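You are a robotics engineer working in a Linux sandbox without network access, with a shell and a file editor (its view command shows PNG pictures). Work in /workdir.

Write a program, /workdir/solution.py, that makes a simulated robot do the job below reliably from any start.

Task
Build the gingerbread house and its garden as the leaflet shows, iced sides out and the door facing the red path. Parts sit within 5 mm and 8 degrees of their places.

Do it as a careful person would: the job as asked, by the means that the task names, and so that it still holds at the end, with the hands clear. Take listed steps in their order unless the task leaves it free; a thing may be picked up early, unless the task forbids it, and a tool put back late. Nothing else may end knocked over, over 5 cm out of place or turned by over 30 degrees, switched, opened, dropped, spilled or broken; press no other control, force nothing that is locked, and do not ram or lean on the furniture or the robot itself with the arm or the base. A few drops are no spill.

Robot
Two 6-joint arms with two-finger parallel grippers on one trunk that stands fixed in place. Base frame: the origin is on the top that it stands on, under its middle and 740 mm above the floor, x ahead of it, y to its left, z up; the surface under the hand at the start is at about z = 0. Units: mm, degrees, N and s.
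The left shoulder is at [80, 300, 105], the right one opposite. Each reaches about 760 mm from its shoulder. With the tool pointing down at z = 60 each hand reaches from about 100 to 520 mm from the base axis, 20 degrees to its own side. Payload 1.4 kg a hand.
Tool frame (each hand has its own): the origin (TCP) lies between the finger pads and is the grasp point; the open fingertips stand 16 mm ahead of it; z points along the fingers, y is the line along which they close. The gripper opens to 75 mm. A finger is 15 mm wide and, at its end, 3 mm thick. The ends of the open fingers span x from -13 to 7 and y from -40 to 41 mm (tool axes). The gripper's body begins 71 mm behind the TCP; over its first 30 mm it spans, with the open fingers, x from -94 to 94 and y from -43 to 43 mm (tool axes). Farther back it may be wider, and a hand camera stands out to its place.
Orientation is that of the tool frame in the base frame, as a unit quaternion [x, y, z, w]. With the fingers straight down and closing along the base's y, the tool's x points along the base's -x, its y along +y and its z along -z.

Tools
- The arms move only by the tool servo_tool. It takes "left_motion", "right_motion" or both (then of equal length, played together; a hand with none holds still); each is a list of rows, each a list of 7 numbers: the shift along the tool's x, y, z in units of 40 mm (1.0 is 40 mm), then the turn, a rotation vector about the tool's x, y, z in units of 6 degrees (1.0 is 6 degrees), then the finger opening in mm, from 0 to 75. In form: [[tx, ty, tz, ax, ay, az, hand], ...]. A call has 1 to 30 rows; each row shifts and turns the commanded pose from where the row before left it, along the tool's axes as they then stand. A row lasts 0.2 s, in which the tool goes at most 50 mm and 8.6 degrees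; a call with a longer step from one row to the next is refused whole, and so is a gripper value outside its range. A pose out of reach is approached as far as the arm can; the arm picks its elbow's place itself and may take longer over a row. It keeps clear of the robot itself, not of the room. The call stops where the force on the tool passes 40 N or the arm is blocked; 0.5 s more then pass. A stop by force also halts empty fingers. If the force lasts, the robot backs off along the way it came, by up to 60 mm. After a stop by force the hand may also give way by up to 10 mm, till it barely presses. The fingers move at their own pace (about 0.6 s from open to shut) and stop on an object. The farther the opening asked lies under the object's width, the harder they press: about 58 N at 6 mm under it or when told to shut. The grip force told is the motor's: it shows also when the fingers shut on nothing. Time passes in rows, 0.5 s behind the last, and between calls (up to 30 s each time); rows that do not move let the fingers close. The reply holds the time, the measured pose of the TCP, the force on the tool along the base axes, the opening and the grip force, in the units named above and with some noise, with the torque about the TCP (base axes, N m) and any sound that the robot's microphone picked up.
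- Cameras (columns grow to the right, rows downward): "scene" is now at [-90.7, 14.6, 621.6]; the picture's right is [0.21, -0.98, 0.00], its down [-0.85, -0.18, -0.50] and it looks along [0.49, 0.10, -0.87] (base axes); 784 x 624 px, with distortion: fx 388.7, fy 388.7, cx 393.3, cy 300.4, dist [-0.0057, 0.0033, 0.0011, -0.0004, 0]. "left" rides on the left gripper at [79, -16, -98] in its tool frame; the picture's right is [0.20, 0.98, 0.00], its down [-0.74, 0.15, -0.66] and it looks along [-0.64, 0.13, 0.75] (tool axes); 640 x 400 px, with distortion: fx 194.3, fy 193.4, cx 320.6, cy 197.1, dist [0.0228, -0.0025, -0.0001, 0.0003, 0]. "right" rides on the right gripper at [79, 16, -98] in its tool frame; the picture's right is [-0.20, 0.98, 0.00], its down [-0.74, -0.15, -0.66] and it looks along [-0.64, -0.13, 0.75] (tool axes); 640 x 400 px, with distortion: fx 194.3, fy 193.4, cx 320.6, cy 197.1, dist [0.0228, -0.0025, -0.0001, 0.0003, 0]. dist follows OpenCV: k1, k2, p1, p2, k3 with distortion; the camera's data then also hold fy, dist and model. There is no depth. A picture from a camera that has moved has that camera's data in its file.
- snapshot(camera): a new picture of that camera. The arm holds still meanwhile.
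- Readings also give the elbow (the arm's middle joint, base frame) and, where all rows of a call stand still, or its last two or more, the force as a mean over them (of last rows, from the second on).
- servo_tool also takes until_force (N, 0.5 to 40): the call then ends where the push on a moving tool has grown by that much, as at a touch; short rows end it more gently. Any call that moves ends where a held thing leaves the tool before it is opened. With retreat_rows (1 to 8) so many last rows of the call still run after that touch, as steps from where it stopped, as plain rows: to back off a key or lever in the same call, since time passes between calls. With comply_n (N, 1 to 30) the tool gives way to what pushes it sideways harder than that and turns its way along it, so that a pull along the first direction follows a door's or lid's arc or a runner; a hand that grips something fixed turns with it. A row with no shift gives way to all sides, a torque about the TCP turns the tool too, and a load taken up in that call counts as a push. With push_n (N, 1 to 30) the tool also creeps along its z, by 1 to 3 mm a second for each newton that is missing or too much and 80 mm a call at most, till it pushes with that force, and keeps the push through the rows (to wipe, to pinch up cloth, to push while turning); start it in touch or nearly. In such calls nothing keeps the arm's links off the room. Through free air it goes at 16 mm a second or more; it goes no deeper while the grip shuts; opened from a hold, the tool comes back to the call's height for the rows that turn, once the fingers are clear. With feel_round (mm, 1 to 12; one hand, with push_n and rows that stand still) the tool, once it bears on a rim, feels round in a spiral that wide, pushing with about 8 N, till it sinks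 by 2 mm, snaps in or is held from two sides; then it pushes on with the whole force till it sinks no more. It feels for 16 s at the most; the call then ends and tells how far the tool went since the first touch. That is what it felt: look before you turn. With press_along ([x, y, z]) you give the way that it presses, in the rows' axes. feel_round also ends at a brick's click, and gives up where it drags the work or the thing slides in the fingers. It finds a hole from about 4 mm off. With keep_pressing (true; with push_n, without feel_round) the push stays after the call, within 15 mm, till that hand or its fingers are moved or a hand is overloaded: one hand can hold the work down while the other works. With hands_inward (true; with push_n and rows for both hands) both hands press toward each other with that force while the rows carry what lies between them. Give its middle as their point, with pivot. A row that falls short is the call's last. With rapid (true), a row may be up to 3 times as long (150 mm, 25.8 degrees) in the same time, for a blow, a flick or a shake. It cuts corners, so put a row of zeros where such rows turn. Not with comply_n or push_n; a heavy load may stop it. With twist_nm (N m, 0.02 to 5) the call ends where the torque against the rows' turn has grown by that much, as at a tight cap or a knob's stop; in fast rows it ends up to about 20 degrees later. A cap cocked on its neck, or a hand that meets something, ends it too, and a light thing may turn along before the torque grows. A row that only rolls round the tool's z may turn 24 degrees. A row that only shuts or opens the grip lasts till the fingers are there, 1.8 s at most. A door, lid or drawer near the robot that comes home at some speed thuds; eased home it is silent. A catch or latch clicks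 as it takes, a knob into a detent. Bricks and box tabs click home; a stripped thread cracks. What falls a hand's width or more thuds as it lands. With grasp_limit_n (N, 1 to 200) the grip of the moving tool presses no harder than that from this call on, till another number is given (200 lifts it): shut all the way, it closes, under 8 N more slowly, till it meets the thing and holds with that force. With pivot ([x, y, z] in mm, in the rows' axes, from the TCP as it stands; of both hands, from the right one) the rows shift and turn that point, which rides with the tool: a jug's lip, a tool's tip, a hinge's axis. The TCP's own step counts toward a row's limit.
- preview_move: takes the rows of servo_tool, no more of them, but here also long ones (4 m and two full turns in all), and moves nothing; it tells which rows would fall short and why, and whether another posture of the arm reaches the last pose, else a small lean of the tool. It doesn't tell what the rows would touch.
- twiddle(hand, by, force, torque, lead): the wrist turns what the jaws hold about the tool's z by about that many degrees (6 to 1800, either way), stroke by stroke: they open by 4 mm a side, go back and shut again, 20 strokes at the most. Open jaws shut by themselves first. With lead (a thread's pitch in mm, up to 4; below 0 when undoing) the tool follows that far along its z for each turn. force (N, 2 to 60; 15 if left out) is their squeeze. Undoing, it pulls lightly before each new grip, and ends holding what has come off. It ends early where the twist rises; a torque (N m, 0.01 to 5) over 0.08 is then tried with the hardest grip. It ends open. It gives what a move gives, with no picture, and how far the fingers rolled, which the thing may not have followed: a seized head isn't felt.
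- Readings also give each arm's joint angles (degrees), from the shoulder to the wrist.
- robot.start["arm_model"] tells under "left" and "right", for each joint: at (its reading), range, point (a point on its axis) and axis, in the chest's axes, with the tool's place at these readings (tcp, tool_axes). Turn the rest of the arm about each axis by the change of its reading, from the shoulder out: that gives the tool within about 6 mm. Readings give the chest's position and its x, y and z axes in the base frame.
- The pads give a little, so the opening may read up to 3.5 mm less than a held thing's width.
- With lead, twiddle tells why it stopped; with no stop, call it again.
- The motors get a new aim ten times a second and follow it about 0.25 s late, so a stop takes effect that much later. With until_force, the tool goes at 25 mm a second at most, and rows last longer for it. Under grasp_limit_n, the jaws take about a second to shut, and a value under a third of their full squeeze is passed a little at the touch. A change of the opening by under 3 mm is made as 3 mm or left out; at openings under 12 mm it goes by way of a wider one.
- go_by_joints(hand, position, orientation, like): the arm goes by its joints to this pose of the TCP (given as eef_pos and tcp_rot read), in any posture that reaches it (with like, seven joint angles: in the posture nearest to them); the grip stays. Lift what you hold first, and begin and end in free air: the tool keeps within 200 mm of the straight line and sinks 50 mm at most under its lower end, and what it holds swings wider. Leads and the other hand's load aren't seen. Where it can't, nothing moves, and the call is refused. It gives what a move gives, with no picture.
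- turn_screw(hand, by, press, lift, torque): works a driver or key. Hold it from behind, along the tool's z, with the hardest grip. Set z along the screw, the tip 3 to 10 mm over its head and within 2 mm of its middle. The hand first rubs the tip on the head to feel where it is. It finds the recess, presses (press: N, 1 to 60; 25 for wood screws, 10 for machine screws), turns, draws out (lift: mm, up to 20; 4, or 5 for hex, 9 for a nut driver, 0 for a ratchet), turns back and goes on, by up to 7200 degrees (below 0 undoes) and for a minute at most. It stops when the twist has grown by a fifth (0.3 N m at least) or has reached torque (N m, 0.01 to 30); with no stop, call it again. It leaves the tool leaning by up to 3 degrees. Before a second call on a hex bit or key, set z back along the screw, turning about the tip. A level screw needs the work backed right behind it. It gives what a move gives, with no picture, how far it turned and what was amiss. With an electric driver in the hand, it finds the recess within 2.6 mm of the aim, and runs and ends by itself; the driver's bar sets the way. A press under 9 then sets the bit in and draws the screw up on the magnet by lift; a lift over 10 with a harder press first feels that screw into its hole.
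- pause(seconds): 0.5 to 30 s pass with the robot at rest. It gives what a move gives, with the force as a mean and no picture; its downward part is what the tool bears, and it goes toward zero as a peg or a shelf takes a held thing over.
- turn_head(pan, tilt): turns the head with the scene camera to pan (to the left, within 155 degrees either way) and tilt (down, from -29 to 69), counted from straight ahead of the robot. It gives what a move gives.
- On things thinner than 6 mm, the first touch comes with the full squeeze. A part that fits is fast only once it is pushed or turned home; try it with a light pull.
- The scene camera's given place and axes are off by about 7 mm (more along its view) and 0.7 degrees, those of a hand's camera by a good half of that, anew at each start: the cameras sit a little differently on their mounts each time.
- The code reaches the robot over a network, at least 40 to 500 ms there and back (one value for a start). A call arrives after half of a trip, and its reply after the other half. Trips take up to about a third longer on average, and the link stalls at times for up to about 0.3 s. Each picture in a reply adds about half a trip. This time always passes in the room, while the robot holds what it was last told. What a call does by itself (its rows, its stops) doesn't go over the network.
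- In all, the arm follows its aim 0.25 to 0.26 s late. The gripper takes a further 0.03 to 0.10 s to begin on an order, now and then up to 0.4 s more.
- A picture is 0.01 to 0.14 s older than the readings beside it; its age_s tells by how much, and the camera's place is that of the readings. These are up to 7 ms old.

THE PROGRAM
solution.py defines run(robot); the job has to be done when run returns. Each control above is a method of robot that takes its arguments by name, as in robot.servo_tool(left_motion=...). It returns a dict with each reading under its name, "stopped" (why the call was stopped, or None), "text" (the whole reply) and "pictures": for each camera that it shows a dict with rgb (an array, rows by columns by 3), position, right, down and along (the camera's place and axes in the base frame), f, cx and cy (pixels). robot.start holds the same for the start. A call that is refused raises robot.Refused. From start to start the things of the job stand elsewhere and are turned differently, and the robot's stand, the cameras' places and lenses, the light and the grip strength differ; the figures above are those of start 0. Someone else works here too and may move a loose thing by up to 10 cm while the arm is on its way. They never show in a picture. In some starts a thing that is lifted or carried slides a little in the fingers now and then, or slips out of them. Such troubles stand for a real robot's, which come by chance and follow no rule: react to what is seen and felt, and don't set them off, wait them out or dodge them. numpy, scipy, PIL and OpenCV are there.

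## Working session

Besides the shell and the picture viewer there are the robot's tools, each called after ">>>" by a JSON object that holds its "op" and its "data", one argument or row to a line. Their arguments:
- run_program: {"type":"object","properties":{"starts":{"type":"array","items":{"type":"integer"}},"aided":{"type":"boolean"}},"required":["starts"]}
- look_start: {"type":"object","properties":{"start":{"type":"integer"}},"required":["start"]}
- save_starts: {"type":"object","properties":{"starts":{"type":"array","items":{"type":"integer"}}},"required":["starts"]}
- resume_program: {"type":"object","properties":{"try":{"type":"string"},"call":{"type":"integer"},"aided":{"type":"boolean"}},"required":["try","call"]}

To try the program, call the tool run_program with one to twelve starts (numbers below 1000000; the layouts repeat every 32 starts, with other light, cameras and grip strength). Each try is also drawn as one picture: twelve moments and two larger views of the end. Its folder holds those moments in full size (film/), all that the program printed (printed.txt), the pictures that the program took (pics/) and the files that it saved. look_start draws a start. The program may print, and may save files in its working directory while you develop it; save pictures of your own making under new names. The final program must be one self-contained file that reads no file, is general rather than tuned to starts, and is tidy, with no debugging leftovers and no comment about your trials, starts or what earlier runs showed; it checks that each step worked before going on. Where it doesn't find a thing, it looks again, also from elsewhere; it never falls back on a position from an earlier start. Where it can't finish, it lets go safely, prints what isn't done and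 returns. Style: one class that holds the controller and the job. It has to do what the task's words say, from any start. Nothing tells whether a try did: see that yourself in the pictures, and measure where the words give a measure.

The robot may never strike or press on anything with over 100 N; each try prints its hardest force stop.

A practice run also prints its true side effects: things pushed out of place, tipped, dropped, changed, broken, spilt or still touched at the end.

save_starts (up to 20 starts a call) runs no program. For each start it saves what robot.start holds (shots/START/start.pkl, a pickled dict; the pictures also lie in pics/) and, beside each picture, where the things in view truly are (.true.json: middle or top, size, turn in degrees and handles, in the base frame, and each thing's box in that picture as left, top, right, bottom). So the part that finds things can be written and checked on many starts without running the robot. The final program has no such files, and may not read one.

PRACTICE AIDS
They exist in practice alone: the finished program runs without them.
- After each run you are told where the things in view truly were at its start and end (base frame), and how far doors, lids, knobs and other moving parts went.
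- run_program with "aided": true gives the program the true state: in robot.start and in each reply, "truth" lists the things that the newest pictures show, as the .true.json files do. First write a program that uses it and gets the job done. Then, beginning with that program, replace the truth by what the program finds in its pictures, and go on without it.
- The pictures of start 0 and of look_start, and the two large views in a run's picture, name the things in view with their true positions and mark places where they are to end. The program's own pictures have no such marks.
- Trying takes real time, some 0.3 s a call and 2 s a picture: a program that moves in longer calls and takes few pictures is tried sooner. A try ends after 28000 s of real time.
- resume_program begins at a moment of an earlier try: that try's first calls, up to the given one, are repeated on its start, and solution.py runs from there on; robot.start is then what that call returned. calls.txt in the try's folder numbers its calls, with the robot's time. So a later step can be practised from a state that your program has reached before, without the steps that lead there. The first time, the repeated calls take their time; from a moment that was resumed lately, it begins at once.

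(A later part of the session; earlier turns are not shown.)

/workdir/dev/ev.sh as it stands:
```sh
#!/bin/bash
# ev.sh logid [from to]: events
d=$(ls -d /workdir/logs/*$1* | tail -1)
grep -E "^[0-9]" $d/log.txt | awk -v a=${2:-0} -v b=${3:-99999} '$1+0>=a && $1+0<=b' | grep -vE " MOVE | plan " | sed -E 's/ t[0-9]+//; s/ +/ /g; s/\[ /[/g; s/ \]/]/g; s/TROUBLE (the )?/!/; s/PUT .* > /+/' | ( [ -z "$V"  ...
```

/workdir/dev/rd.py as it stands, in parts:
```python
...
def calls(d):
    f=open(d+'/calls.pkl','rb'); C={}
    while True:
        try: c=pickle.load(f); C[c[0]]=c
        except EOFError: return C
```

```bash
cd /workdir/dev; cat lolchk.py rd.py fin.py; python - <<'E'
from rd import *
import glob
c=calls(glob.glob('/workdir/logs/*9468')[0]) if 0 else None
E
cat ../shots/2/pics/*scene.true.json | head -c 1500
```

```text
from sh import *
def tr(C,n,name): return [t for t in C[n][3].get('truth') or [] if t['name']==name]
def check(k):
    d=logdir(k); C=calls(d); L=open(d+'/log.txt').read().split('\n'); out=[]
    for l in L:
        if ' height ' not in l: continue
        n=int(l.split()[0]); m=max(i for i in range(n) if os.path.exists('%s/s%04d.gz'%(d,i)))
        b=restore('%s/s%04d.gz'%(d,m)); A=[a for a in b.arms.values() if a.held and 'lolli' in a.held.name]
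        if not A or 'of 11' not in l or C[n][1]=='snapshot': continue
        a=A[0]; p=a.held; b.read(C[n][3]); T=tr(C,n,p.name); B=tr(C,n,'snow board')
        if not T or not B: out.append('%d ? %s'%(n,l.split()[2])); continue
        Bp=shift(*B[0]['centre'])@shift(0,0,9)@spin('z',B[0]['yaw']+90); hole=np.r_[LOLLIPOP_HOLES[p.name.split()[0]],0]
        true=apply(inverse(Bp),np.array(T[0]['centre']))[0]-hole+[.9,0,0]; E=inverse(b.where(b.board))@b.where(p)
        est=apply(E,np.array([0,0,-21.5]))[0]-hole; tip=apply(E,np.array([0,0,-55.5]))[0]-hole
        out.append('%d %s%s true %s t%d y%d est %s tip %s tool %s'%(n,a.name[0],p.name[0],true,T[0]['tilt'],T[0]['yaw'],est,tip,b.where(a)[:3,2].round(1)))
    print('\n'.join(re.sub(' +',' ',o) for o in out))
import re
if __name__=='__main__':
    for k in sys.argv[1:]: print(k); check(k)
from spy import *
def calls(d):
    f=open(d+'/calls.pkl','rb'); C={}
    while True:
        try: c=pickle.load(f); C[c[0]]=c
        except EOFError: return C
# fin.py logs: last true pose of every part against its seat (board frame)
from sh import *
NAMES={'wall':'side wall','roof':'roof panel','lower tree':'lower tree half','upper tree':'upper tree half','fence':'garden fence','man':'gingerbread man'}
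def final(k,verbose=True):
    d=logdir(k); C=calls(d); b=restore(d+'/end.gz'); out=[]; yaw=to_twist(b.where(b.board))[5]/DEGREE
    for seat in b.seats:
        nm=NAMES.get(seat.form,seat.form); f=SHAPES[seat.form]; mid=apply(seat.pose,(f.low+f.high)/2)[0]; got=None
        for n in sorted(C,reverse=True):
            T=C[n][3].get('truth') or []; B=[t for t in T if t['name']=='snow board']
            if not B: continue
            Bp=shift(*B[0]['centre'])@shift(0,0,9)@spin('z',B[0]['yaw']+90)
            c=[(apply(inverse(Bp),np.array(t['centre'],float))[0]+[.9,0,0]-mid,t) for t in T if t['name']==nm]
            c=[x for x in c if length(x[0])<30]
            if c: got=min(c,key=lambda x:length(x[0])); break
        out.append('%s%s %s t%d y%d'%(''.join(w[0] for w in seat.name.split()),'' if seat.part else '?',re.sub(r'\[ ','[',re.sub(' +',' ',str(got[0].round(0)).replace('.',''))),got[1].get('tilt',-1),(got[1]['yaw']-B[0]['yaw']+45)%90-45) if got else seat.name+' NONE')
    print(k,'; '.join(out))
import re
if __name__=='__main__':
    for k in sys.argv[1:]: final(k)
{"time_s": 0.0, "things": [{"name": "snow board", "centre": [327.0, -120.0, 9.0], "size": [276.0, 212.0, 18.0], "yaw": -92.0, "tilt": 0, "foot_top_z": [0.0, 18.0], "box": [355, 269, 490, 359]}, {"name": "front gable", "centre": [426.0, 266.0, 68.0], "size": [110.0, 10.0, 126.0], "yaw": -2.0, "tilt": 0, "foot_top_z": [5.0, 131.0], "box": [223, 248, 250, 309]}, {"name": "side wall", "centre": [421.0, 140.0, 40.0], "size": [111.0, 7.0, 70.0], "yaw": -2.0, "tilt": 0, "foot_top_z": [5.0, 75.0], "box": [291, 251, 304, 305]}, {"name": "roof panel", "centre": [161.0, 89.0, 25.0], "size": [94.0, 158.0, 25.0], "yaw": 31.0, "tilt": 9, "foot_top_z": [0.0, 50.0], "box": [273, 349, 370, 439]}, {"name": "lower tree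 half", "centre": [457.0, -339.0, 39.0], "size": [56.0, 7.0, 70.0], "yaw": 0.0, "tilt": 0, "foot_top_z": [5.0, 74.0], "box": [493, 238, 506, 266]}, {"name": "upper tree half", "centre": [457.0, -467.0, 45.0], "size": [56.0, 7.0, 82.0], "yaw": 0.0, "tilt": 0, "foot_top_z": [4.0, 86.0], "box": [541, 233, 559, 262]}, {"name": "garden fence", "centre": [381.0, -339.0, 27.0], "size": [48.0, 7.0, 46.0], "yaw": 0.0, "tilt": 0, "foot_top_z": [5.0, 50.0], "box": [503, 266, 515, 290]}, {"name": "back gable", "centre": [424.0, 204.0, 68.0], "size": [110.0, 7.0, 126.0], "yaw": -2.0, "tilt": 0, "foot_top_z": [5.0, 131.0], "box": [255, 247, 277, 307]}, {"name": "side wall", "centre": [419.0, 76.0, 40.0], "size": [111.0, 7.0, 70.0], "yaw": -2.0, "tilt": 0, "foot_top_z": [5.0, 75.0], "box": [322,
```

```bash
cd /workdir/src; cat 2_shapes.py
```

```text
# ---------------------------------------------------------------- shapes

# An edge sample shows: only in silhouette; also as a fold; always as a step of colour; as a white line;
# or only in silhouette, on a round face.
OUTLINE, FOLD, MARK, LINE, ROUND = range(5)
EDGE = np.dtype([("point", float, 3), ("along", float, 3), ("face", float, 3), ("flank", float, 3),
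                 ("out", float, 3), ("kind", int), ("colour", int), ("step", float)])
# Weights on log red, green and blue whose sum is higher inside a thing of that colour than around it.
CONTRASTS = {"white": (0, 0, 0.6), "black": (-0.25, -0.25, -0.25), "wood": (0.3, 0.3, 0.3), "ginger": (2, -2, 0),
             "green": (-1, 1, 0), "red": (1, -1, 0), "orange": (1.6, -0.9, -0.5), "yellow": (-0.6, 1.5, -0.8),
             "purple": (0, -0.8, 0.8), "pink": (0, -1, 1.2)}
CONTRAST_WEIGHTS = np.array(list(CONTRASTS.values()))
UPRIGHT = spin("x", 90)
CELL, RIM = 0.5, 16.0


def edge_samples(point, along, face, flank, kind, colour, step, out=None):
    edges = np.zeros(len(point), EDGE)
    edges["point"], edges["along"], edges["face"], edges["flank"] = point, along, face, flank
    edges["out"] = unit(edges["face"] + edges["flank"]) if out is None else out
    edges["kind"], edges["colour"], edges["step"] = kind, list(CONTRASTS).index(colour), step
    return edges


def moved_edges(pose, edges):
    edges = edges.copy()
    edges["point"] = apply(pose, edges["point"])
    for name in ("along", "face", "flank", "out"):
        edges[name] = edges[name] @ pose[:3, :3].T
    return edges


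def trace(line, step, closed=True):
    """Points along a flat polyline, with their directions and right-hand normals."""
    line = np.c_[np.asarray(line, float), np.zeros(len(line))]
    points, directions = [], []
    for a, b in zip(line, np.roll(line, -1, 0) if closed else line[1:]):
        count = max(1, round(length(b - a) / step))
        points.append(a + np.outer((np.arange(count) + 0.5) / count, b - a))
        directions.append(np.tile(unit(b - a), (count, 1)))
    return np.vstack(points), np.vstack(directions), np.cross(np.vstack(directions), UP)


def box(x, y, width, height, radius=0):
    signs = np.array([(1, 1), (-1, 1), (-1, -1), (1, -1)])
    centres = [x, y] + signs * [width / 2 - radius, height / 2 - radius]
    if not radius:
        return centres
    return np.vstack([arc(*centre, radius, 90 * k, 90 * k + 90, 5) for k, centre in enumerate(centres)])


def arc(x, y, radius, start=0, end=345, count=24):
    angles = np.radians(np.linspace(start, end, count))
    return np.c_[x + radius * np.cos(angles), y + radius * np.sin(angles)]


def mirrored(half):
    """The whole outline from its right half, given from the bottom up."""
    half = np.asarray(half, float)
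    return np.vstack([half, (half * [-1, 1])[::-1][half[::-1, 0] > 0]])


def distance_field(outline, holes=()):
    corner = outline.min(0) - RIM
    size = np.ceil((outline.max(0) + RIM - corner) / CELL).astype(int)
    mask = np.zeros(size[::-1], np.uint8)
    for value, line in [(1, outline)] + [(0, hole) for hole in holes]:
        cv2.fillPoly(mask, [np.round((line - corner) / CELL * 16).astype(np.int32)], value, shift=4)
    inside, outside = (cv2.distanceTransform(m, cv2.DIST_L2, 5) for m in (mask, 1 - mask))
    return corner, (outside - np.maximum(inside - 1, 0)) * CELL


def prism(outline, low, high, colour, holes=(), bevel=0.0, step=2.0):
    """An outline drawn out along z. With a bevel, the holes' upper rims are chamfered and dark inside."""
    outline, edges = np.asarray(outline, float), []
    for line in [outline] + ([] if bevel else [hole[::-1] for hole in holes]):
        points, along, out = trace(line, step)
        edges += [edge_samples(points + UP * z, along, UP * sign, out, FOLD, colour, step)
                  for z, sign in ((high, 1), (low, -1))]
        corners = np.c_[line, np.zeros(len(line))]
        after = np.cross(unit(np.roll(corners, -1, 0) - corners), UP)
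        before = np.roll(after, 1, 0)
        sharp = np.cross(before, after)[:, 2] > 0.5
        count = max(2, round((high - low) / step))
        edges += [edge_samples(corners[sharp] + UP * z, UP, before[sharp], after[sharp], FOLD, colour, step)
                  for z in np.linspace(low + 1.2, high - 1.2, count)]
    for hole in holes if bevel else ():
        points, along, out = trace(hole[::-1], step)
        slope = unit(out + UP)
        edges += [edge_samples(points + UP * high - out * bevel, along, UP, slope, OUTLINE, colour, step),
                  edge_samples(points + UP * (high - bevel), along, slope, out, MARK, colour, step, out)]
    corner, field = distance_field(outline, holes)
    return [Record(frame=np.eye(4), corner=corner, field=field, span=(low, high))], np.concatenate(edges)


def lathe(profile, colour):
    """A profile of (radius, z), given from the bottom up, turned about z."""
    profile = np.asarray(profile, float)
    points, along, out = trace(profile, 2.0, closed=False)
    normals = np.cross(unit(np.diff(np.c_[profile, np.zeros(len(profile))], axis=0)), UP)
    rims = np.c_[profile, np.zeros(len(profile))][1:-1]
    kinds = np.where(dot(normals[:-1], normals[1:]) < 0.8, FOLD, ROUND)
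    side = edge_samples(points, along, out @ spin("y", 7.5)[:3, :3], out @ spin("y", -7.5)[:3, :3], ROUND, colour, 2.0)
    rings = edge_samples(rims, UP, normals[:-1], normals[1:], kinds, colour, rims[:, 0] * 15 * DEGREE)
    edges = [moved_edges(spin("z", angle) @ UPRIGHT, np.concatenate([side, rings])) for angle in range(0, 360, 15)]
    corner, field = distance_field(mirrored(profile))
    return [Record(frame=np.eye(4), corner=corner, field=field, span=None)], np.concatenate(edges)


def icing(lines, z):
    """White lines on the face at z, which looks away from z = 0."""
    traces = [trace(line, 2.5, closed=False) for line in lines]
    face = UP * np.sign(z)
    return [], np.concatenate([edge_samples(p + UP * z, t, face, face, LINE, "white", 2.5, n) for p, t, n in traces])


def shape(*pieces, frame=np.eye(4)):
    """Joins pieces (solids, edges), all moved by frame."""
    solids = [Record(**{**vars(solid), "frame": solid.frame @ inverse(frame)}) for piece in pieces for solid in piece[0]]
    edges = moved_edges(frame, np.concatenate([piece[1] for piece in pieces]))
    body = edges["point"][edges["kind"] != LINE]
    hull = body[np.sort(np.unique(np.round(body / 6), axis=0, return_index=True)[1])]
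    return Record(solids=solids, edges=edges, hull=hull, low=body.min(0), high=body.max(0))


def surface_distance(form, points):
    """Signed distance of points, given in the shape's frame, from its surface."""
    nearest = np.full(points.shape[:-1], np.inf)
    for solid in form.solids:
        local = apply(solid.frame, points)
        flat = local[..., :2] if solid.span else np.stack([length(local[..., :2]), local[..., 2]], -1)
        cells = (flat - solid.corner) / CELL
        inner = np.clip(cells, 0, np.array(solid.field.shape[::-1]) - 1)
        index = (inner + 0.5).astype(int)
        distance = solid.field[index[..., 1], index[..., 0]] + length(cells - inner) * CELL
        if solid.span:
            beyond = np.maximum(solid.span[0] - local[..., 2], local[..., 2] - solid.span[1])
            distance = np.where((distance > 0) & (beyond > 0), np.hypot(distance, beyond), np.maximum(distance, beyond))
        nearest = np.minimum(nearest, distance)
    return nearest


def blocks_sight(form, eye, points, depth):
    """Which points the shape hides from the eye (all in its frame); the sight line has to run that deep in it."""
    rays = eye - points
    reach = length(rays)
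    rays = rays / reach[:, None] + 1e-9
    ends = (np.stack([form.low - 1, form.high + 1])[:, None] - points) / rays
    enter, leave = np.maximum(ends.min(0).max(1), 1.8), np.minimum(ends.max(0).min(1), reach)
    crossing = np.flatnonzero(enter < leave)
    hidden = np.zeros(len(points), bool)
    if len(crossing):
        ranges = np.linspace(enter[crossing], leave[crossing], 14)
        hidden[crossing] = surface_distance(form, points[crossing] + ranges[..., None] * rays[crossing]).min(0) < -depth
    return hidden


def window(x, z, size):
    h = size / 2
    return [[(x + k, z - h), (x + k, z + h)] for k in (-h, 0, h)] + [[(x - h, z + k), (x + h, z + k)] for k in (-h, 0, h)]


def plate(half, colour, lines=(), both_sides=True):
    """A biscuit standing in the x-z plane with its shoulders at z = 0; its iced side looks along -y."""
    iced = [icing(lines, z) for z in ((3.3, -3.3) if both_sides else (3.3,)) if len(lines)]
    return shape(prism(mirrored(half), -3, 3, colour), *iced, frame=UPRIGHT)


def jaw_shape(opening):
    """The edges of both fingers' front halves, in the tool frame."""
    z, rear, inner, outer = FINGER[:5].T
    front = np.full(5, FINGER_FRONT)
    corners = [np.c_[x, y + opening / 2, z] for x, y in ((rear, inner), (front, inner), (front, outer), (rear, outer))]
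    edges = []
    for k in range(4):
        ring = [corner[k:k + 2] for corner in corners]
        normals = [unit(np.cross(b[0] - a[0], a[0] - a[1])) for a, b in zip(ring, ring[1:] + ring[:1])]
        for j in range(3):
            points = np.linspace(*ring[j], 11)[1:-1]
            edges.append(edge_samples(points, unit(points[1] - points[0]), normals[j - 1], normals[j], OUTLINE, "black", 2))
    tip = np.linspace(corners[1][0], corners[2][0], 5)[1:-1]
    edges = np.concatenate(edges + [edge_samples(tip, (0, 1, 0), UP, (1, 0, 0), FOLD, "black", 2)])
    return shape(([], edges), ([], moved_edges(np.diag([1.0, -1, 1, 1]), edges)))


TAB, PEG = 11.0, 11.0
BOARD_TOP, TRAY_TOP = 18.0, 16.0
RIDGE, PEG_FROM_RIDGE = 115.0, 47.0
GABLE_X, WALL_X, WALL_Y, FRONT_X = (88.9, -30.0), 29.45, 51.7, -88.9
TREE_X, TREE_Y, FENCE_Y = -50.7, 106.5, 52.4
LOLLIPOP_HOLES = {"orange": (76.5, 108.0), "red": (21.7, 108.1)}
GUMDROP_HOLES = {"green": (84.0, -110.1), "purple": (44.1, -110.1), "yellow": (4.2, -110.1)}
BALL, LOLLIPOP_TIP, GUMDROP_HALF = 12.5, 55.5, 14.5


def board_shape():
    slots = [box(x, 0, 7.6, 72) for x in GABLE_X] + [box(FRONT_X, 0, 7.6, 22)]
    for s in (1, -1):
        slots += [box(WALL_X, s * WALL_Y, 62, 7.6), box(TREE_X, s * TREE_Y, 7.6, 26), box(FRONT_X, s * FENCE_Y, 7.6, 36)]
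    slots += [arc(x, y, 3.6, 0, 330, 12) for x, y in LOLLIPOP_HOLES.values()]
    slots += [arc(x, y, 9.5) for x, y in GUMDROP_HOLES.values()]
    solids, edges = prism(box(0, 0, 211, 275, 15), -BOARD_TOP, 0, "white", slots, bevel=1.0, step=2.5)
    rim = np.maximum(np.abs(edges["point"][:, 0]) - 100, np.abs(edges["point"][:, 1]) - 130) > 0
    edges["kind"][rim], edges["step"][rim] = OUTLINE, 0.8
    stripes = [trace(box(x, 0, 9, 18), 3) for x in (-46, -60, -74)]
    path = np.concatenate([edge_samples(p, t, UP, UP, MARK, "red", 3, n) for p, t, n in stripes])
    return shape((solids, edges), ([], path))


def gable_shape(windows, door):
    peg = [(8.3, 0), (8.3, 7), (6, PEG), (-6, PEG), (-8.3, 7), (-8.3, 0)]
    peg = [(0.7071 * (PEG_FROM_RIDGE + a + b), RIDGE - 0.7071 * (PEG_FROM_RIDGE + a - b)) for a, b in peg]
    half = [(35, -TAB), (35, 0), (55, 0), (55, RIDGE - 55), *peg, (0, RIDGE)]
    eaves = [(x - 9.3 * k, z + 9.3 * k) for k in range(5) for x, z in ((46.3, 59.0), (41.6, 59.8))] + [(0, 105)]
    lines = [line for spot in windows for line in window(*spot)] + [mirrored(eaves)]
    if door:
        lines.append([(15.5, 3), *arc(0, 28.3, 15.5, 0, 180, 7), (-15.5, 3)])
    return plate(half, "ginger", lines, both_sides=False)


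def roof_shape():
    """Lies in the x-y plane with its long side along y, and its knob's foot at the origin."""
    y = np.linspace(-72, 72, 61)
    waves = [np.c_[s * (x + 2.9 * np.cos(y * 2 * np.pi / 19.3)), y] for x in (18.8, 36) for s in (1, -1)]
    return shape(prism(box(0, 0, 94, 158, 5), -6, 0, "ginger", [box(0, s * 59.5, 18, 9) for s in (1, -1)], step=3),
                 lathe([(0, -1), (11, -1), (11, 17.5), (10.2, 18.6), (0, 18.6)], "pink"), icing(waves, 0.3))


def lollipop_shape(colour):
    """Stands along z, with the middle of its ball at the origin."""
    return shape(lathe(arc(0, 0, BALL, -90, 90, 13).clip([0, -99]), colour),
                 lathe([(0, -LOLLIPOP_TIP), (3.1, -LOLLIPOP_TIP), (3.1, -BALL), (0, -BALL)], "white"))


def gumdrop_shape(colour):
    return shape(lathe([(0, -14.5), (8, -14.5), (9, -13.5), (9, 5.2), (8.5, 9.3), (7, 12.6), (4.7, 14.1), (0, 14.5)], colour))


def pair(line):
    return [line, np.multiply(line, (-1, 1))]


def boughs(*spots):
    return [[(x - 4.5, z + 1.3), (x, z - 1.3), (x + 4.5, z + 1.3)] for x, z in spots]


SHAPES = {
    "board": board_shape(),
    "tray": shape(prism(box(0, 0, 300, 256, 10), -TRAY_TOP, 0, "wood", step=8)),
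    "wall": plate([(30, -TAB), (30, 0), (55.5, 0), (55.5, 59)], "ginger",
                  window(25.2, 28.9, 23) + window(-25.2, 28.9, 23) + [[(5.3 * k, 8.2 - 3.4 * (k % 2)) for k in range(-9, 10)]],
                  both_sides=False),
    "back gable": gable_shape([(0, 38.6, 32.8)], door=False),
    "front gable": gable_shape([(0, 71, 17.4), (34.3, 30.8, 17.4), (-34.3, 30.8, 17.4)], door=True),
    "lower tree": plate([(12, -TAB), (12, 0), (28, 0), (28, 5), (19, 21.6), (22.3, 21.6), (13.3, 42), (16.3, 42),
                         (11, 58.3), (5.7, 58.3), (4.1, 54.5), (4.1, 30)], "green",
                        boughs((12, 26.8), (-12, 26.8)) + pair([(22, 8.7), (12.3, 6.7), (6.5, 9.7)])),
    "upper tree": plate([(4.1, 30.8), (4.1, 3), (6, 0), (28, 0), (28, 6), (18.6, 22.3), (22.3, 22.3), (13.3, 42.7),
                         (16.5, 42.7), (7.8, 62.3), (10.3, 62.3), (0, 82)], "green",
                        boughs((12, 27), (-12, 27), (0, 66))),
    "fence": plate([(17, -TAB), (17, 0), (24, 0), (24, 26), (18, 34.3), (12, 26.5), (6, 34.3), (0, 26.5)], "ginger",
                   [[(x, 4), (x, 28.5)] for x in (-18, -6, 6, 18)] + [[(-22, 14), (22, 14)]]),
    "man": plate([(10, -TAB), (10, 0), (15.5, 0), (16, 5), (9.3, 19), (9.3, 24), (17.5, 23.5), (20, 28), (17, 33.5),
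                  *arc(0, 44.5, 9.2, -50, 90, 8).clip([0, 0])], "ginger",
                 pair([(16, 24.5), (16, 31)]) + pair([(0, 39.6), (2.2, 39.8), (4.4, 42)])),
    "roof": roof_shape(),
    "leaflet": shape(prism([(0, 0), (300, 0), (300, 275), (158, 275)], -226, 226, "white", step=30), frame=UPRIGHT),
    "basket": shape(prism(box(0, 0, 280, 360), 0, 85, "white", step=30)),
    "cloths": shape(prism(box(0, 0, 260, 300), 0, 55, "white", step=30)),
    "candy stick": shape(lathe([(0, -75), (4.5, -75), (6, -73), (6, 73), (4.5, 75), (0, 75)], "white")),
    **{colour + " lollipop": lollipop_shape(colour) for colour in LOLLIPOP_HOLES},
    **{colour + " gumdrop": gumdrop_shape(colour) for colour in GUMDROP_HOLES},
}

# What each tray holds, in the tray's frame.
STOCK = {
    "rack": [(form, shift(85, y, 0)) for form, y in (("front gable", 96), ("back gable", 32), ("wall", -32), ("wall", -96))],
    "tray": [("lower tree", shift(112, 96, 0)), ("lower tree", shift(112, 32, 0)), ("upper tree", shift(112, -32, -12)),
             ("upper tree", shift(112, -96, -12)), ("fence", shift(36, 96, 0)), ("fence", shift(36, 32, 0)),
             ("man", shift(36, -32, 0)), ("purple gumdrop", shift(-40, 32, 14.5)), ("green gumdrop", shift(-40, -32, 14.5)),
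             ("candy stick", shift(-110, 0, 10) @ UPRIGHT)],
}
# What stands around the work, in the frame of the garden's tray.
SURROUNDINGS = {"leaflet": shift(168, 295, -TRAY_TOP), "basket": shift(40, -440, -TRAY_TOP),
                "cloths": shift(-235, -430, -TRAY_TOP)}


def group(members):
    """One shape from several (shape, pose)."""
    moved = [shape((form.solids, form.edges), frame=pose) for form, pose in members]
    return shape(*((form.solids, form.edges) for form in moved))
```

```bash
cd /workdir/dev; cat sh.py shp.py; time python lolchk.py 9468 9492 | cut -c1-140
```

```text
# sh.py logid calls... : pictures with the model overlaid (after-fit state if available)
from rd import *
import glob
from lib import sheet
def logdir(k): return sorted(glob.glob('/workdir/logs/*%s*'%k))[-1]
def viewat(d,n,after=False):
    b=restore('%s/s%04d.gz'%(d,n)); pic=load('%s/p%04d.gz'%(d,n))
    class R:
        def snapshot(s,camera): return {'pictures':{camera:pic}}
    b.robot=R(); name=calls(d)[n][2]['camera']; v=b.take_view(b.scene if name=='scene' else b.arms[name].camera)
    return b,v,pic
def overlay(b,v,pic,things,s=2,crop=None,pts=True):
    im=cv2.resize(np.asarray(pic['rgb'],np.uint8),None,fx=s,fy=s,interpolation=cv2.INTER_CUBIC)
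    for t in things if pts else ():
        pose=inverse(b.where(v.camera))@b.where(t); e=b.edges_in_sight(v,t)(pose)
        for p in project(v,apply(pose,e['point'])):
            x,y=np.round((p+.5)*s-.5).astype(int); im[max(y-1,0):y+1,max(x-1,0):x+1]=(0,255,0) if t is not b.board else (0,160,255)
    if crop: x0,y0,x1,y1=crop; im=im[int(y0*s):int(y1*s),int(x0*s):int(x1*s)]
    return im if v.camera is b.scene else im[::-1,::-1]
def grid(ims,cols,path='/tmp/v.png'):
    h=max(i.shape[0] for i in ims); w=max(i.shape[1] for i in ims); G=np.zeros((h*((len(ims)-1)//cols+1),w*cols,3),np.uint8)
    for k,i in enumerate(ims): G[k//cols*h:k//cols*h+i.shape[0],k%cols*w:k%cols*w+i.shape[1]]=i
    cv2.imwrite(path,G[...,::-1])
if __name__=='__main__':
    d=logdir(sys.argv[1]); ims=[]; opt={a.split('=')[0]:eval(a.split('=')[1]) for a in sys.argv[2:] if '=' in a}
    for n in [int(a) for a in sys.argv[2:] if '=' not in a]:
        b,v,pic=viewat(d,n)
        if opt.get('fit',1):
            for t in [b.board]+[a.held for a in b.arms.values() if a.held]: b.observe(v,t)
        im=np.ascontiguousarray(overlay(b,v,pic,b.known(),opt.get('s',2),opt.get('crop',(200,80,440,260)),opt.get('pts',1))); cv2.putText(im,str(n),(4,16),0,.55,(255,255,0),2); ims.append(im)
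    grid(ims,opt.get('cols',2))
# shp.py log:call ... : crops about the held part (or name=...), raw above, overlay below
from sh import *
opt={a.split('=')[0]:eval(a.split('=')[1]) for a in sys.argv[1:] if '=' in a}; top=[];bot=[]
for a in [a for a in sys.argv[1:] if '=' not in a]:
    if ':' in a: d=logdir(a.split(':')[0])
    n=int(a.split(':')[-1])
    while not os.path.exists('%s/s%04d.gz'%(d,n)): n-=1
    b,v,pic=viewat(d,n); p=[q for q in b.things if q.name==opt['name']][opt.get('k',0)] if 'name' in opt else [a.held for a in b.arms.values() if a.held][0]
    if opt.get('fit',1):
        for t in (b.board,p): b.observe(v,t)
    c=project(v,apply(inverse(b.where(v.camera)),b.middle(p)))[0]; r=opt.get('r',50); x0=int(np.clip(c[0]-r,0,640-2*r)); y0=int(np.clip(c[1]-r,0,400-2*r)); s=opt.get('w',320)/2/r
    for L,pts in((top,0),(bot,1)):
        im=np.ascontiguousarray(overlay(b,v,pic,b.known(),s,(x0,y0,x0+2*r,y0+2*r),pts)); cv2.putText(im,'%d %s'%(n,v.camera.name[0]),(4,16),0,.55,(255,255,0),2); L.append(im)
grid(top+bot*opt.get('bot',1),opt.get('cols',len(top)))
9468
373 lo true [ 3.2 -0.5 39. ] t5 y66 est [ 0.7 0.2 39.2] tip [0.6 0.2 5.2] tool [ 0.7 -0.5 -0.5]
400 lo true [ 5.4 -1. 39. ] t6 y72 est [ 3.6 0.1 40.1] tip [3.7 0.1 6.1] tool [ 0.7 -0.5 -0.4]
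419 ? [17.]
513 lr true [ 3.5 0.1 39. ] t0 y13 est [ 1.8 1.4 39.7] tip [1.8 1.5 5.7] tool [ 0.5 -0.6 -0.7]
530 lr true [-0.6 0.2 38. ] t7 y9 est [ 0.5 0.3 38.8] tip [0.5 0.3 4.8] tool [ 0.4 -0.6 -0.7]
547 lr true [ 0.3 0.4 38. ] t6 y11 est [ 1.9 0.7 39.6] tip [1.9 0.7 5.6] tool [ 0.4 -0.6 -0.6]
564 lr true [ 0.8 -1.5 39. ] t11 y-1 est [ 9. -9.5 42.3] tip [ 17.2 -22.4 11.9] tool [ 0.2 -0.7 -0.6]
583 lr true [ 0.6 -0.5 38. ] t6 y-11 est [ 1.7 -0.3 39.4] tip [ 5. -1.6 5.6] tool [ 0.2 -0.8 -0.6]
600 lr true [ 3.7 -0.8 39. ] t2 y-2 est [ 3. 2.7 40. ] tip [3.2 2.6 6. ] tool [ 0.3 -0.8 -0.4]
617 lr true [-1.2 -6.1 37. ] t1 y0 est [-1.7 -1.4 38.5] tip [-1.8 -1.6 4.5] tool [ 0.4 -0.8 -0.4]
634 lr true [ 1. -2.5 38. ] t0 y-10 est [ 0.1 1. 38.5] tip [0.1 1.1 4.5] tool [ 0.2 -0.9 -0.4]
653 lr true [-0.9 -2.9 37. ] t1 y-4 est [ 1. -0.7 39. ] tip [ 1. -0.9 5. ] tool [ 0.3 -0.9 -0.4]
737 lr true [ 0.3 0.4 38. ] t7 y34 est [ 0.7 0.4 38.5] tip [0.7 0.3 4.5] tool [ 0.7 -0.4 -0.6]
770 lr true [-3. -7.5 40. ] t27 y33 est [ 1.8 0.7 39.6] tip [1.8 0.6 5.6] tool [ 0.6 -0.6 -0.5]
787 lr true [-4.8 0.3 39. ] t17 y49 est [ 3.4 0.3 38.8] tip [3.3 0.3 4.8] tool [ 0.7 -0.3 -0.6]
822 lr true [ 1.1 1.6 38. ] t1 y53 est [-0.3 2.1 38.2] tip [-0.7 1.7 4.2] tool [ 0.9 -0.3 -0.3]
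886 lr true [ 4.9 -1.6 39. ] t3 y12 est [ 1.8 1. 39.3] tip [1.8 1. 5.3] tool [ 0.5 -0.6 -0.6]
903 lr true [-4.5 3.4 39. ] t25 y14 est [ 1.5 0.1 38.6] tip [1.4 0.1 4.6] tool [ 0.2 -0.4 -0.9]
1012 lr true [-1.1 2.2 38. ] t7 y-11 est [ 0.6 0.9 38.6] tip [0.3 0.9 4.6] tool [ 0.7 -0.4 -0.6]
1029 lr true [-0.9 1.2 37. ] t6 y-12 est [ 1.2 0.5 38.4] tip [1. 0.6 4.4] tool [ 0.7 -0.5 -0.5]
1046 lr true [-0.6 0.2 39. ] t8 y2 est [ 2. 0.5 39.4] tip [1.9 0.4 5.4] tool [ 0.8 -0.3 -0.5]
1088 lr true [-1.1 2.2 36. ] t8 y9 est [ 0.8 2.5 36.9] tip [0.2 2.2 2.9] tool [ 0.9 -0.2 -0.3]
1141 lr true [ 3.7 -0.8 38. ] t2 y-32 est [ 1.9 1.2 39.2] tip [1.8 1.3 5.2] tool [ 0.4 -0.6 -0.6]
1158 lr true [ 2.7 -1.1 38. ] t1 y-35 est [ 1. 1. 39.2] tip [1. 1.1 5.2] tool [ 0.4 -0.7 -0.6]
1191 lr true [ 1.6 3.8 40. ] t16 y-37 est [ 6.1 1.4 40.3] tip [8.6 5.5 6.6] tool [ 0.3 -0.5 -0.8]
1210 lr true [-0.6 0.2 37. ] t3 y-37 est [-0.7 0.9 38.1] tip [-0.7 0.9 4.1] tool [ 0.4 -0.7 -0.6]
1288 lr true [ 0. -2.7 37. ] t1 y71 est [-0.4 -0.3 38.2] tip [-0.6 -0.4 4.2] tool [ 0.3 -0.7 -0.6]
1305 lr true [ 3. -2. 37.] t1 y69 est [ 1.5 1. 38.9] tip [1.7 1. 4.9] tool [ 0.3 -0.8 -0.6]
1322 lr true [ 3.9 -1.8 43. ] t10 y73 est [ 4.4 -5.6 44.4] tip [ 8.5 -8.1 10.7] tool [ 0.4 -0.7 -0.7]
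1339 lr true [ 5.9 -1.4 38. ] t4 y67 est [ 6.1 -6.1 40.3] tip [ 10. -13. 7.2] tool [ 0.3 -0.8 -0.6]
1358 lr true [ 0.1 1.4 37. ] t4 y71 est [ 0.3 1.1 39.5] tip [0.4 1.1 5.5] tool [ 0.3 -0.7 -0.6]
1432 lr true [-0.1 2.4 38. ] t6 y73 est [ 1.4 0.4 38.9] tip [1.3 0.3 4.9] tool [ 0.3 -0.7 -0.7]
1502 lr true [ 3. -2. 38.] t2 y94 est [ 1.9 -0. 39.4] tip [ 2.2 -0.3 5.4] tool [ 0.3 -0.7 -0.7]
9492
327 lo true [ 4.4 0. 38. ] t7 y33 est [ 1.8 0.7 39. ] tip [1.7 0.8 5. ] tool [ 0.7 -0.5 -0.4]
357 lo true [ 4.4 -1. 38. ] t6 y34 est [ 1.6 0.2 39.6] tip [1.6 0.2 5.6] tool [ 0.8 -0.5 -0.3]
374 lo true [ 4.4 -1. 36. ] t3 y34 est [ 2.4 0.4 37.3] tip [2.2 0.3 3.3] tool [ 0.8 -0.5 -0.3]
393 lo true [-1.6 2. 37. ] t1 y33 est [-0.3 0.5 39.3] tip [-0.2 0.5 5.3] tool [ 0.8 -0.6 -0.4]
420 lo true [-0.6 0. 39. ] t7 y33 est [ 0.8 -1.4 39.8] tip [ 0.8 -1.5 5.8] tool [ 0.7 -0.5 -0.4]
495 lo true [ 2.4 -1. 38. ] t3 y9 est [ 1.6 0.5 38.4] tip [1.6 0.8 4.4] tool [ 0.2 -0.8 -0.6]
549 ? [16.7]
686 ? [15.]
703 ? [15.2]
720 ? [15.6]
737 ? [17.4]
756 ? [17.2]
847 lr true [ 2.2 1.9 37. ] t5 y92 est [ 1.1 -0.5 37.9] tip [ 1. -0.6 3.9] tool [ 0.8 -0.3 -0.4]
886 lr true [ 4.2 -0.1 38. ] t3 y91 est [ 1.2 0. 38. ] tip [1.1 0. 4. ] tool [ 0.9 -0.3 -0.3]
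903 lr true [ 1.2 1.9 37. ] t2 y94 est [ 2.8 0.2 38.5] tip [2.9 0.2 4.5] tool [ 0.9 -0.3 -0.4]
1036 lr true [ 6.2 -0.1 39. ] t6 y-55 est [ 2.3 0.8 39.9] tip [2.4 0.9 5.9] tool [ 0.8 -0.5 -0.4]
1069 lr true [ 4.2 1.9 38. ] t3 y-79 est [ 2.3 2.2 38.9] tip [3.3 5.5 5. ] tool [ 0.5 -0.7 -0.4]
1086 lr true [ 6.2 -1.1 39. ] t6 y-77 est [ 3. 0.1 40. ] tip [2.8 0. 6. ] tool [ 0.6 -0.8 -0.3]
1106 lr true [ 1.2 -1.1 37. ] t5 y-78 est [-1.8 -0.3 37.4] tip [-1.9 -0.4 3.4] tool [ 0.5 -0.8 -0.3]
1123 lr true [ 0.2 -3.1 34. ] t4 y-75 est [-2.2 -3.9 35.1] tip [-5.4 -3.8 1.3] tool [ 0.5 -0.7 -0.4]
1140 lr true [ 0.2 -2.1 37. ] t4 y-73 est [ 0.9 -1.5 37.8] tip [ 0.8 -1.6 3.8] tool [ 0.6 -0.7 -0.4]
1200 lr true [ 2.2 -0.1 37. ] t2 y-72 est [ 0.5 -0.3 38.5] tip [ 0.3 -0.5 4.5] tool [ 0.5 -0.7 -0.5]
1217 lr true [ 1.2 0.9 37. ] t2 y-72 est [ 0.9 -0.4 39. ] tip [ 0.9 -0.5 5. ] tool [ 0.6 -0.7 -0.5]
1380 lr true [-9.8 -6.1 43. ] t37 y-159 est [ 0.4 1.7 39.8] tip [0.5 1.7 5.8] tool [ 0.4 -0.8 -0.4]
1479 lr true [10.2 -4.1 50. ] t30 y36 est [ 7.2 -4. 50.4] tip [ 13. -17.6 19.8] tool [ 0.8 -0.6 -0.1]
1496 lr true [ -5.8 -12.1 44. ] t45 y49 est [-0.1 1.4 40.7] tip [-2.6 2.6 6.8] tool [ 0.6 -0.6 -0.5]
1555 lr true [ 1.2 0.9 38. ] t1 y97 est [ 1.2 1.5 39.1] tip [1.3 1.5 5.1] tool [ 0.6 -0.6 -0.5]
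1592 lr true [ 2.2 -1.1 39. ] t9 y83 est [ 0.6 -0.8 39.6] tip [ 0.6 -0.8 5.6] tool [ 0.4 -0.1 -0.9]
1609 lr true [ 4.2 -0.1 39. ] t10 y81 est [ 2.1 0.6 39.3] tip [2.1 0.5 5.3] tool [ 0.5 -0.1 -0.9]
1626 lr true [ 2.2 -2.1 40. ] t8 y80 est [ 1.7 0.1 39.5] tip [ 1.8 -0.1 5.5] tool [ 0.4 -0.1 -0.9]
1643 lr true [ 2.2 -0.1 39. ] t7 y81 est [ 3.4 1.2 38.8] tip [3.4 1.2 4.8] tool [ 0.4 -0.1 -0.9]
1678 lr true [ 2.2 -0.1 39. ] t8 y80 est [ 3.3 2. 38.9] tip [3.4 2.1 4.9] tool [ 0.5 -0.1 -0.9]
1695 lr true [ 3.2 -4.1 39. ] t9 y78 est [ 0.7 -1.7 39.8] tip [ 0.6 -1.8 5.8] tool [ 0.6 -0.2 -0.8]
1712 lr true [ 4.2 -0.1 40. ] t8 y75 est [ 1.4 1.4 40.1] tip [1.5 1.3 6.1] tool [ 0.7 -0.2 -0.7]
1731 lr true [ 3.2 -2.1 39. ] t5 y71 est [ 9.8 -3.3 38.5] tip [14.5 -6.1 4.9] tool [ 0.7 -0.2 -0.7]
real	0m2.318s
user	0m2.166s
sys	0m0.252s
```

```bash
cd /workdir/dev; python shp.py 9468:371 9468:372 9468:528 9468:769 9468:786 9492:1378 r=60 w=300
```

```text
(no output)
```

View /tmp/v.png

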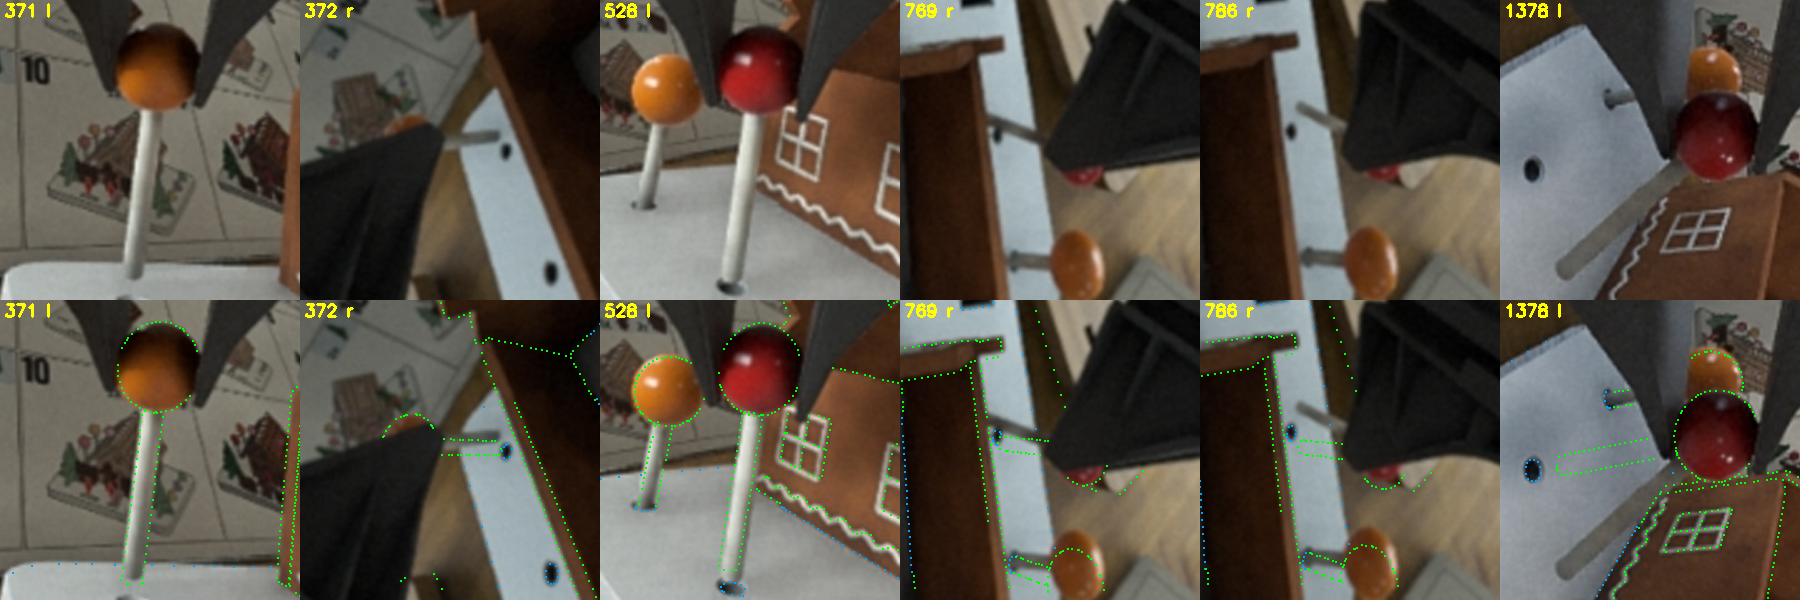

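```bash
cd /workdir/dev; cat roofpress.py; for l in 9486 9527 9448 9472; do echo == $l; ./ev.sh $l; done
```

```text
from sh import *
import re
def tr(C,n,name): return [t for t in C[n][3].get('truth') or [] if t['name']==name]
def check(k,lo=0,hi=9999):
    d=logdir(k); C=calls(d); L=open(d+'/log.txt').read().split('\n'); out=[]
    for l in L:
        if ' height ' not in l: continue
        n=int(l.split()[0])
        if not lo<=n<=hi or C[n][1]=='snapshot' or 'of 0' in l: continue
        m=max(i for i in range(n) if os.path.exists('%s/s%04d.gz'%(d,i)))
        b=restore('%s/s%04d.gz'%(d,m)); A=[a for a in b.arms.values() if a.held and 'roof' in a.held.name]
        if not A: continue
        a=A[0]; p=a.held; b.read(C[n][3]); B=tr(C,n,'snow board'); T=tr(C,n,'roof panel')
        if not T or not B: out.append('%d ?'%n); continue
        Bp=shift(*B[0]['centre'])@shift(0,0,9)@spin('z',B[0]['yaw']+90)
        R=min(T,key=lambda t:length(t['centre']-b.middle(p))); true=apply(inverse(Bp),np.array(R['centre']))[0]+[.9,0,0]
        E=inverse(b.where(b.board))@b.where(p); est=apply(E,np.array([0,0,6.5]))[0]; s=np.sign(est[1]); ax=spin('x',-45*s)[:3,:3]
        f=lambda x:(x-[WALL_X,0,RIDGE])@ax-[0,s*47,12.5]
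        G=[(g,t) for g in ('back gable','front gable') for t in tr(C,n,g)]
        out.append('%d %s%s h%s true %s t%d y%.0f est %s jaw %.1f '%(n,a.name[0],'LR'[int(s<0)],re.search(r'\[.*?\]',l).group(),f(true),R['tilt'],(R['yaw']-B[0]['yaw']+90)%180-90,f(est),(inverse(b.where(b.board))@b.where(a))[0,1])+' '.join('%s t%d %.1f/%.1f'%(g[0],t['tilt'],apply(inverse(Bp),np.array(t['centre']))[0,0]+.9-GABLE_X[g[0]=="f"]+(2 if g[0]=="f" else -.5),
            apply(inverse(b.where(b.board))@b.where([q for q in b.parts if q.name==g][0]),np.array([0,0,51.]))[0,0]-GABLE_X[g[0]=='f']) for g,t in G))
    print('\n'.join(re.sub(r'\[ ','[',re.sub(' +',' ',o)) for o in out))
if __name__=='__main__':
    for k in sys.argv[1:]: print(k); check(*[k.split(':')[0]]+[int(x) for x in k.split(':')[1:]])
== 9486
; 91 +table; 132 +back gable; 158 +left wall; 185 +right wall; 213 +back gable; 242 +front gable; 278 +table; 334 !left arm cannot reach that far; 348 +table; 414 +orange lollipopx3; 524 +table; 579 +red lollipop; 684 !red lollipop does not sit in its place; 719 +table; 782 +red lollipop; 811 +green gumdrop; 839 +purple gumdrop; 876 +yellow gumdrop; 920 +left roof panel; 969 +right roof panel; 998 +candy stick; 1026 +left lower tree half; 1056 +right lower tree half; 1080 +right upper tree half; 1109 +left upper tree half; 1137 +right upper tree half; 1168 +left fence; 1198 +right fence; 1223 +gingerbread man; 1223 CHECK; 1244 END real 3359 cpu 300
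== 9527
; 115 gone roof [216.3 312.7 18.9]; 146 +table; 178 +front gable; 205 +left wall; 231 +right wall; 257 +back gable; 304 +front gable; 341 +table; 388 +orange lollipopx2; 451 +table; 495 +red lollipop; 521 +green gumdrop; 549 +purple gumdrop; 585 +yellow gumdrop; 634 +left roof panel; 841 !roof does not go in; 858 +table; 977 +right roof panel; 999 +candy stick; 1027 +left lower tree half; 1054 +right lower tree half; 1079 +left upper tree half; 1106 +right upper tree half; 1134 +left fence; 1160 +right fence; 1188 +gingerbread man; 1188 CHECK; 1206 END real 3251 cpu 277
== 9448
; 90 +front gable; 120 +left wall; 147 +right wall; 177 +front gable; 209 +back gable; 239 +front gable; 271 +table; 321 +orange lollipop; 512 !red lollipop does not go in; 526 +table; 727 !red lollipop does not go in; 738 +table; 804 +red lollipop; 833 +green gumdrop; 860 +purple gumdrop; 897 +yellow gumdrop; 945 +left roof panel; 995 +right roof panel; 1022 +candy stick; 1049 +left lower tree half; 1076 +right lower tree half; 1103 +left upper tree half; 1129 +right upper tree half; 1156 +left fence; 1185 +right fence; 1214 +gingerbread man; 1214 CHECK; 1239 END real 3498 cpu 277
== 9472
; 88 +table; 160 +front gable; 190 +left wall; 217 +right wall; 249 +front gable; 281 +back gable; 311 +front gable; 377 +orange lollipopx2; 460 +red lollipop; 546 !right arm cannot reach that farx2; 567 +table; 568 gone red lollipop [96.4 -130.7 33.]; 768 !red lollipop does not go in; 784 +table; 900 !left arm cannot reach that far; 916 +tablex2; 1097 +red lollipopx2; 1183 +green gumdrop; 1212 +purple gumdrop; 1246 +table; 1288 +yellow gumdrop; 1329 +left roof panel; 1513 !roof does not go in; 1528 +table; 1617 !right arm cannot reach that far; 1634 +table; 1684 +right roof panel; 1711 +candy stick; 1739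 +left lower tree half; 1765 +right lower tree half; 1792 +left upper tree half; 1815 +right upper tree half; 1842 +left fence; 1870 +right fence; 1916 +gingerbread man; 1916 CHECK; 1930 END real 5795 cpu 441
```

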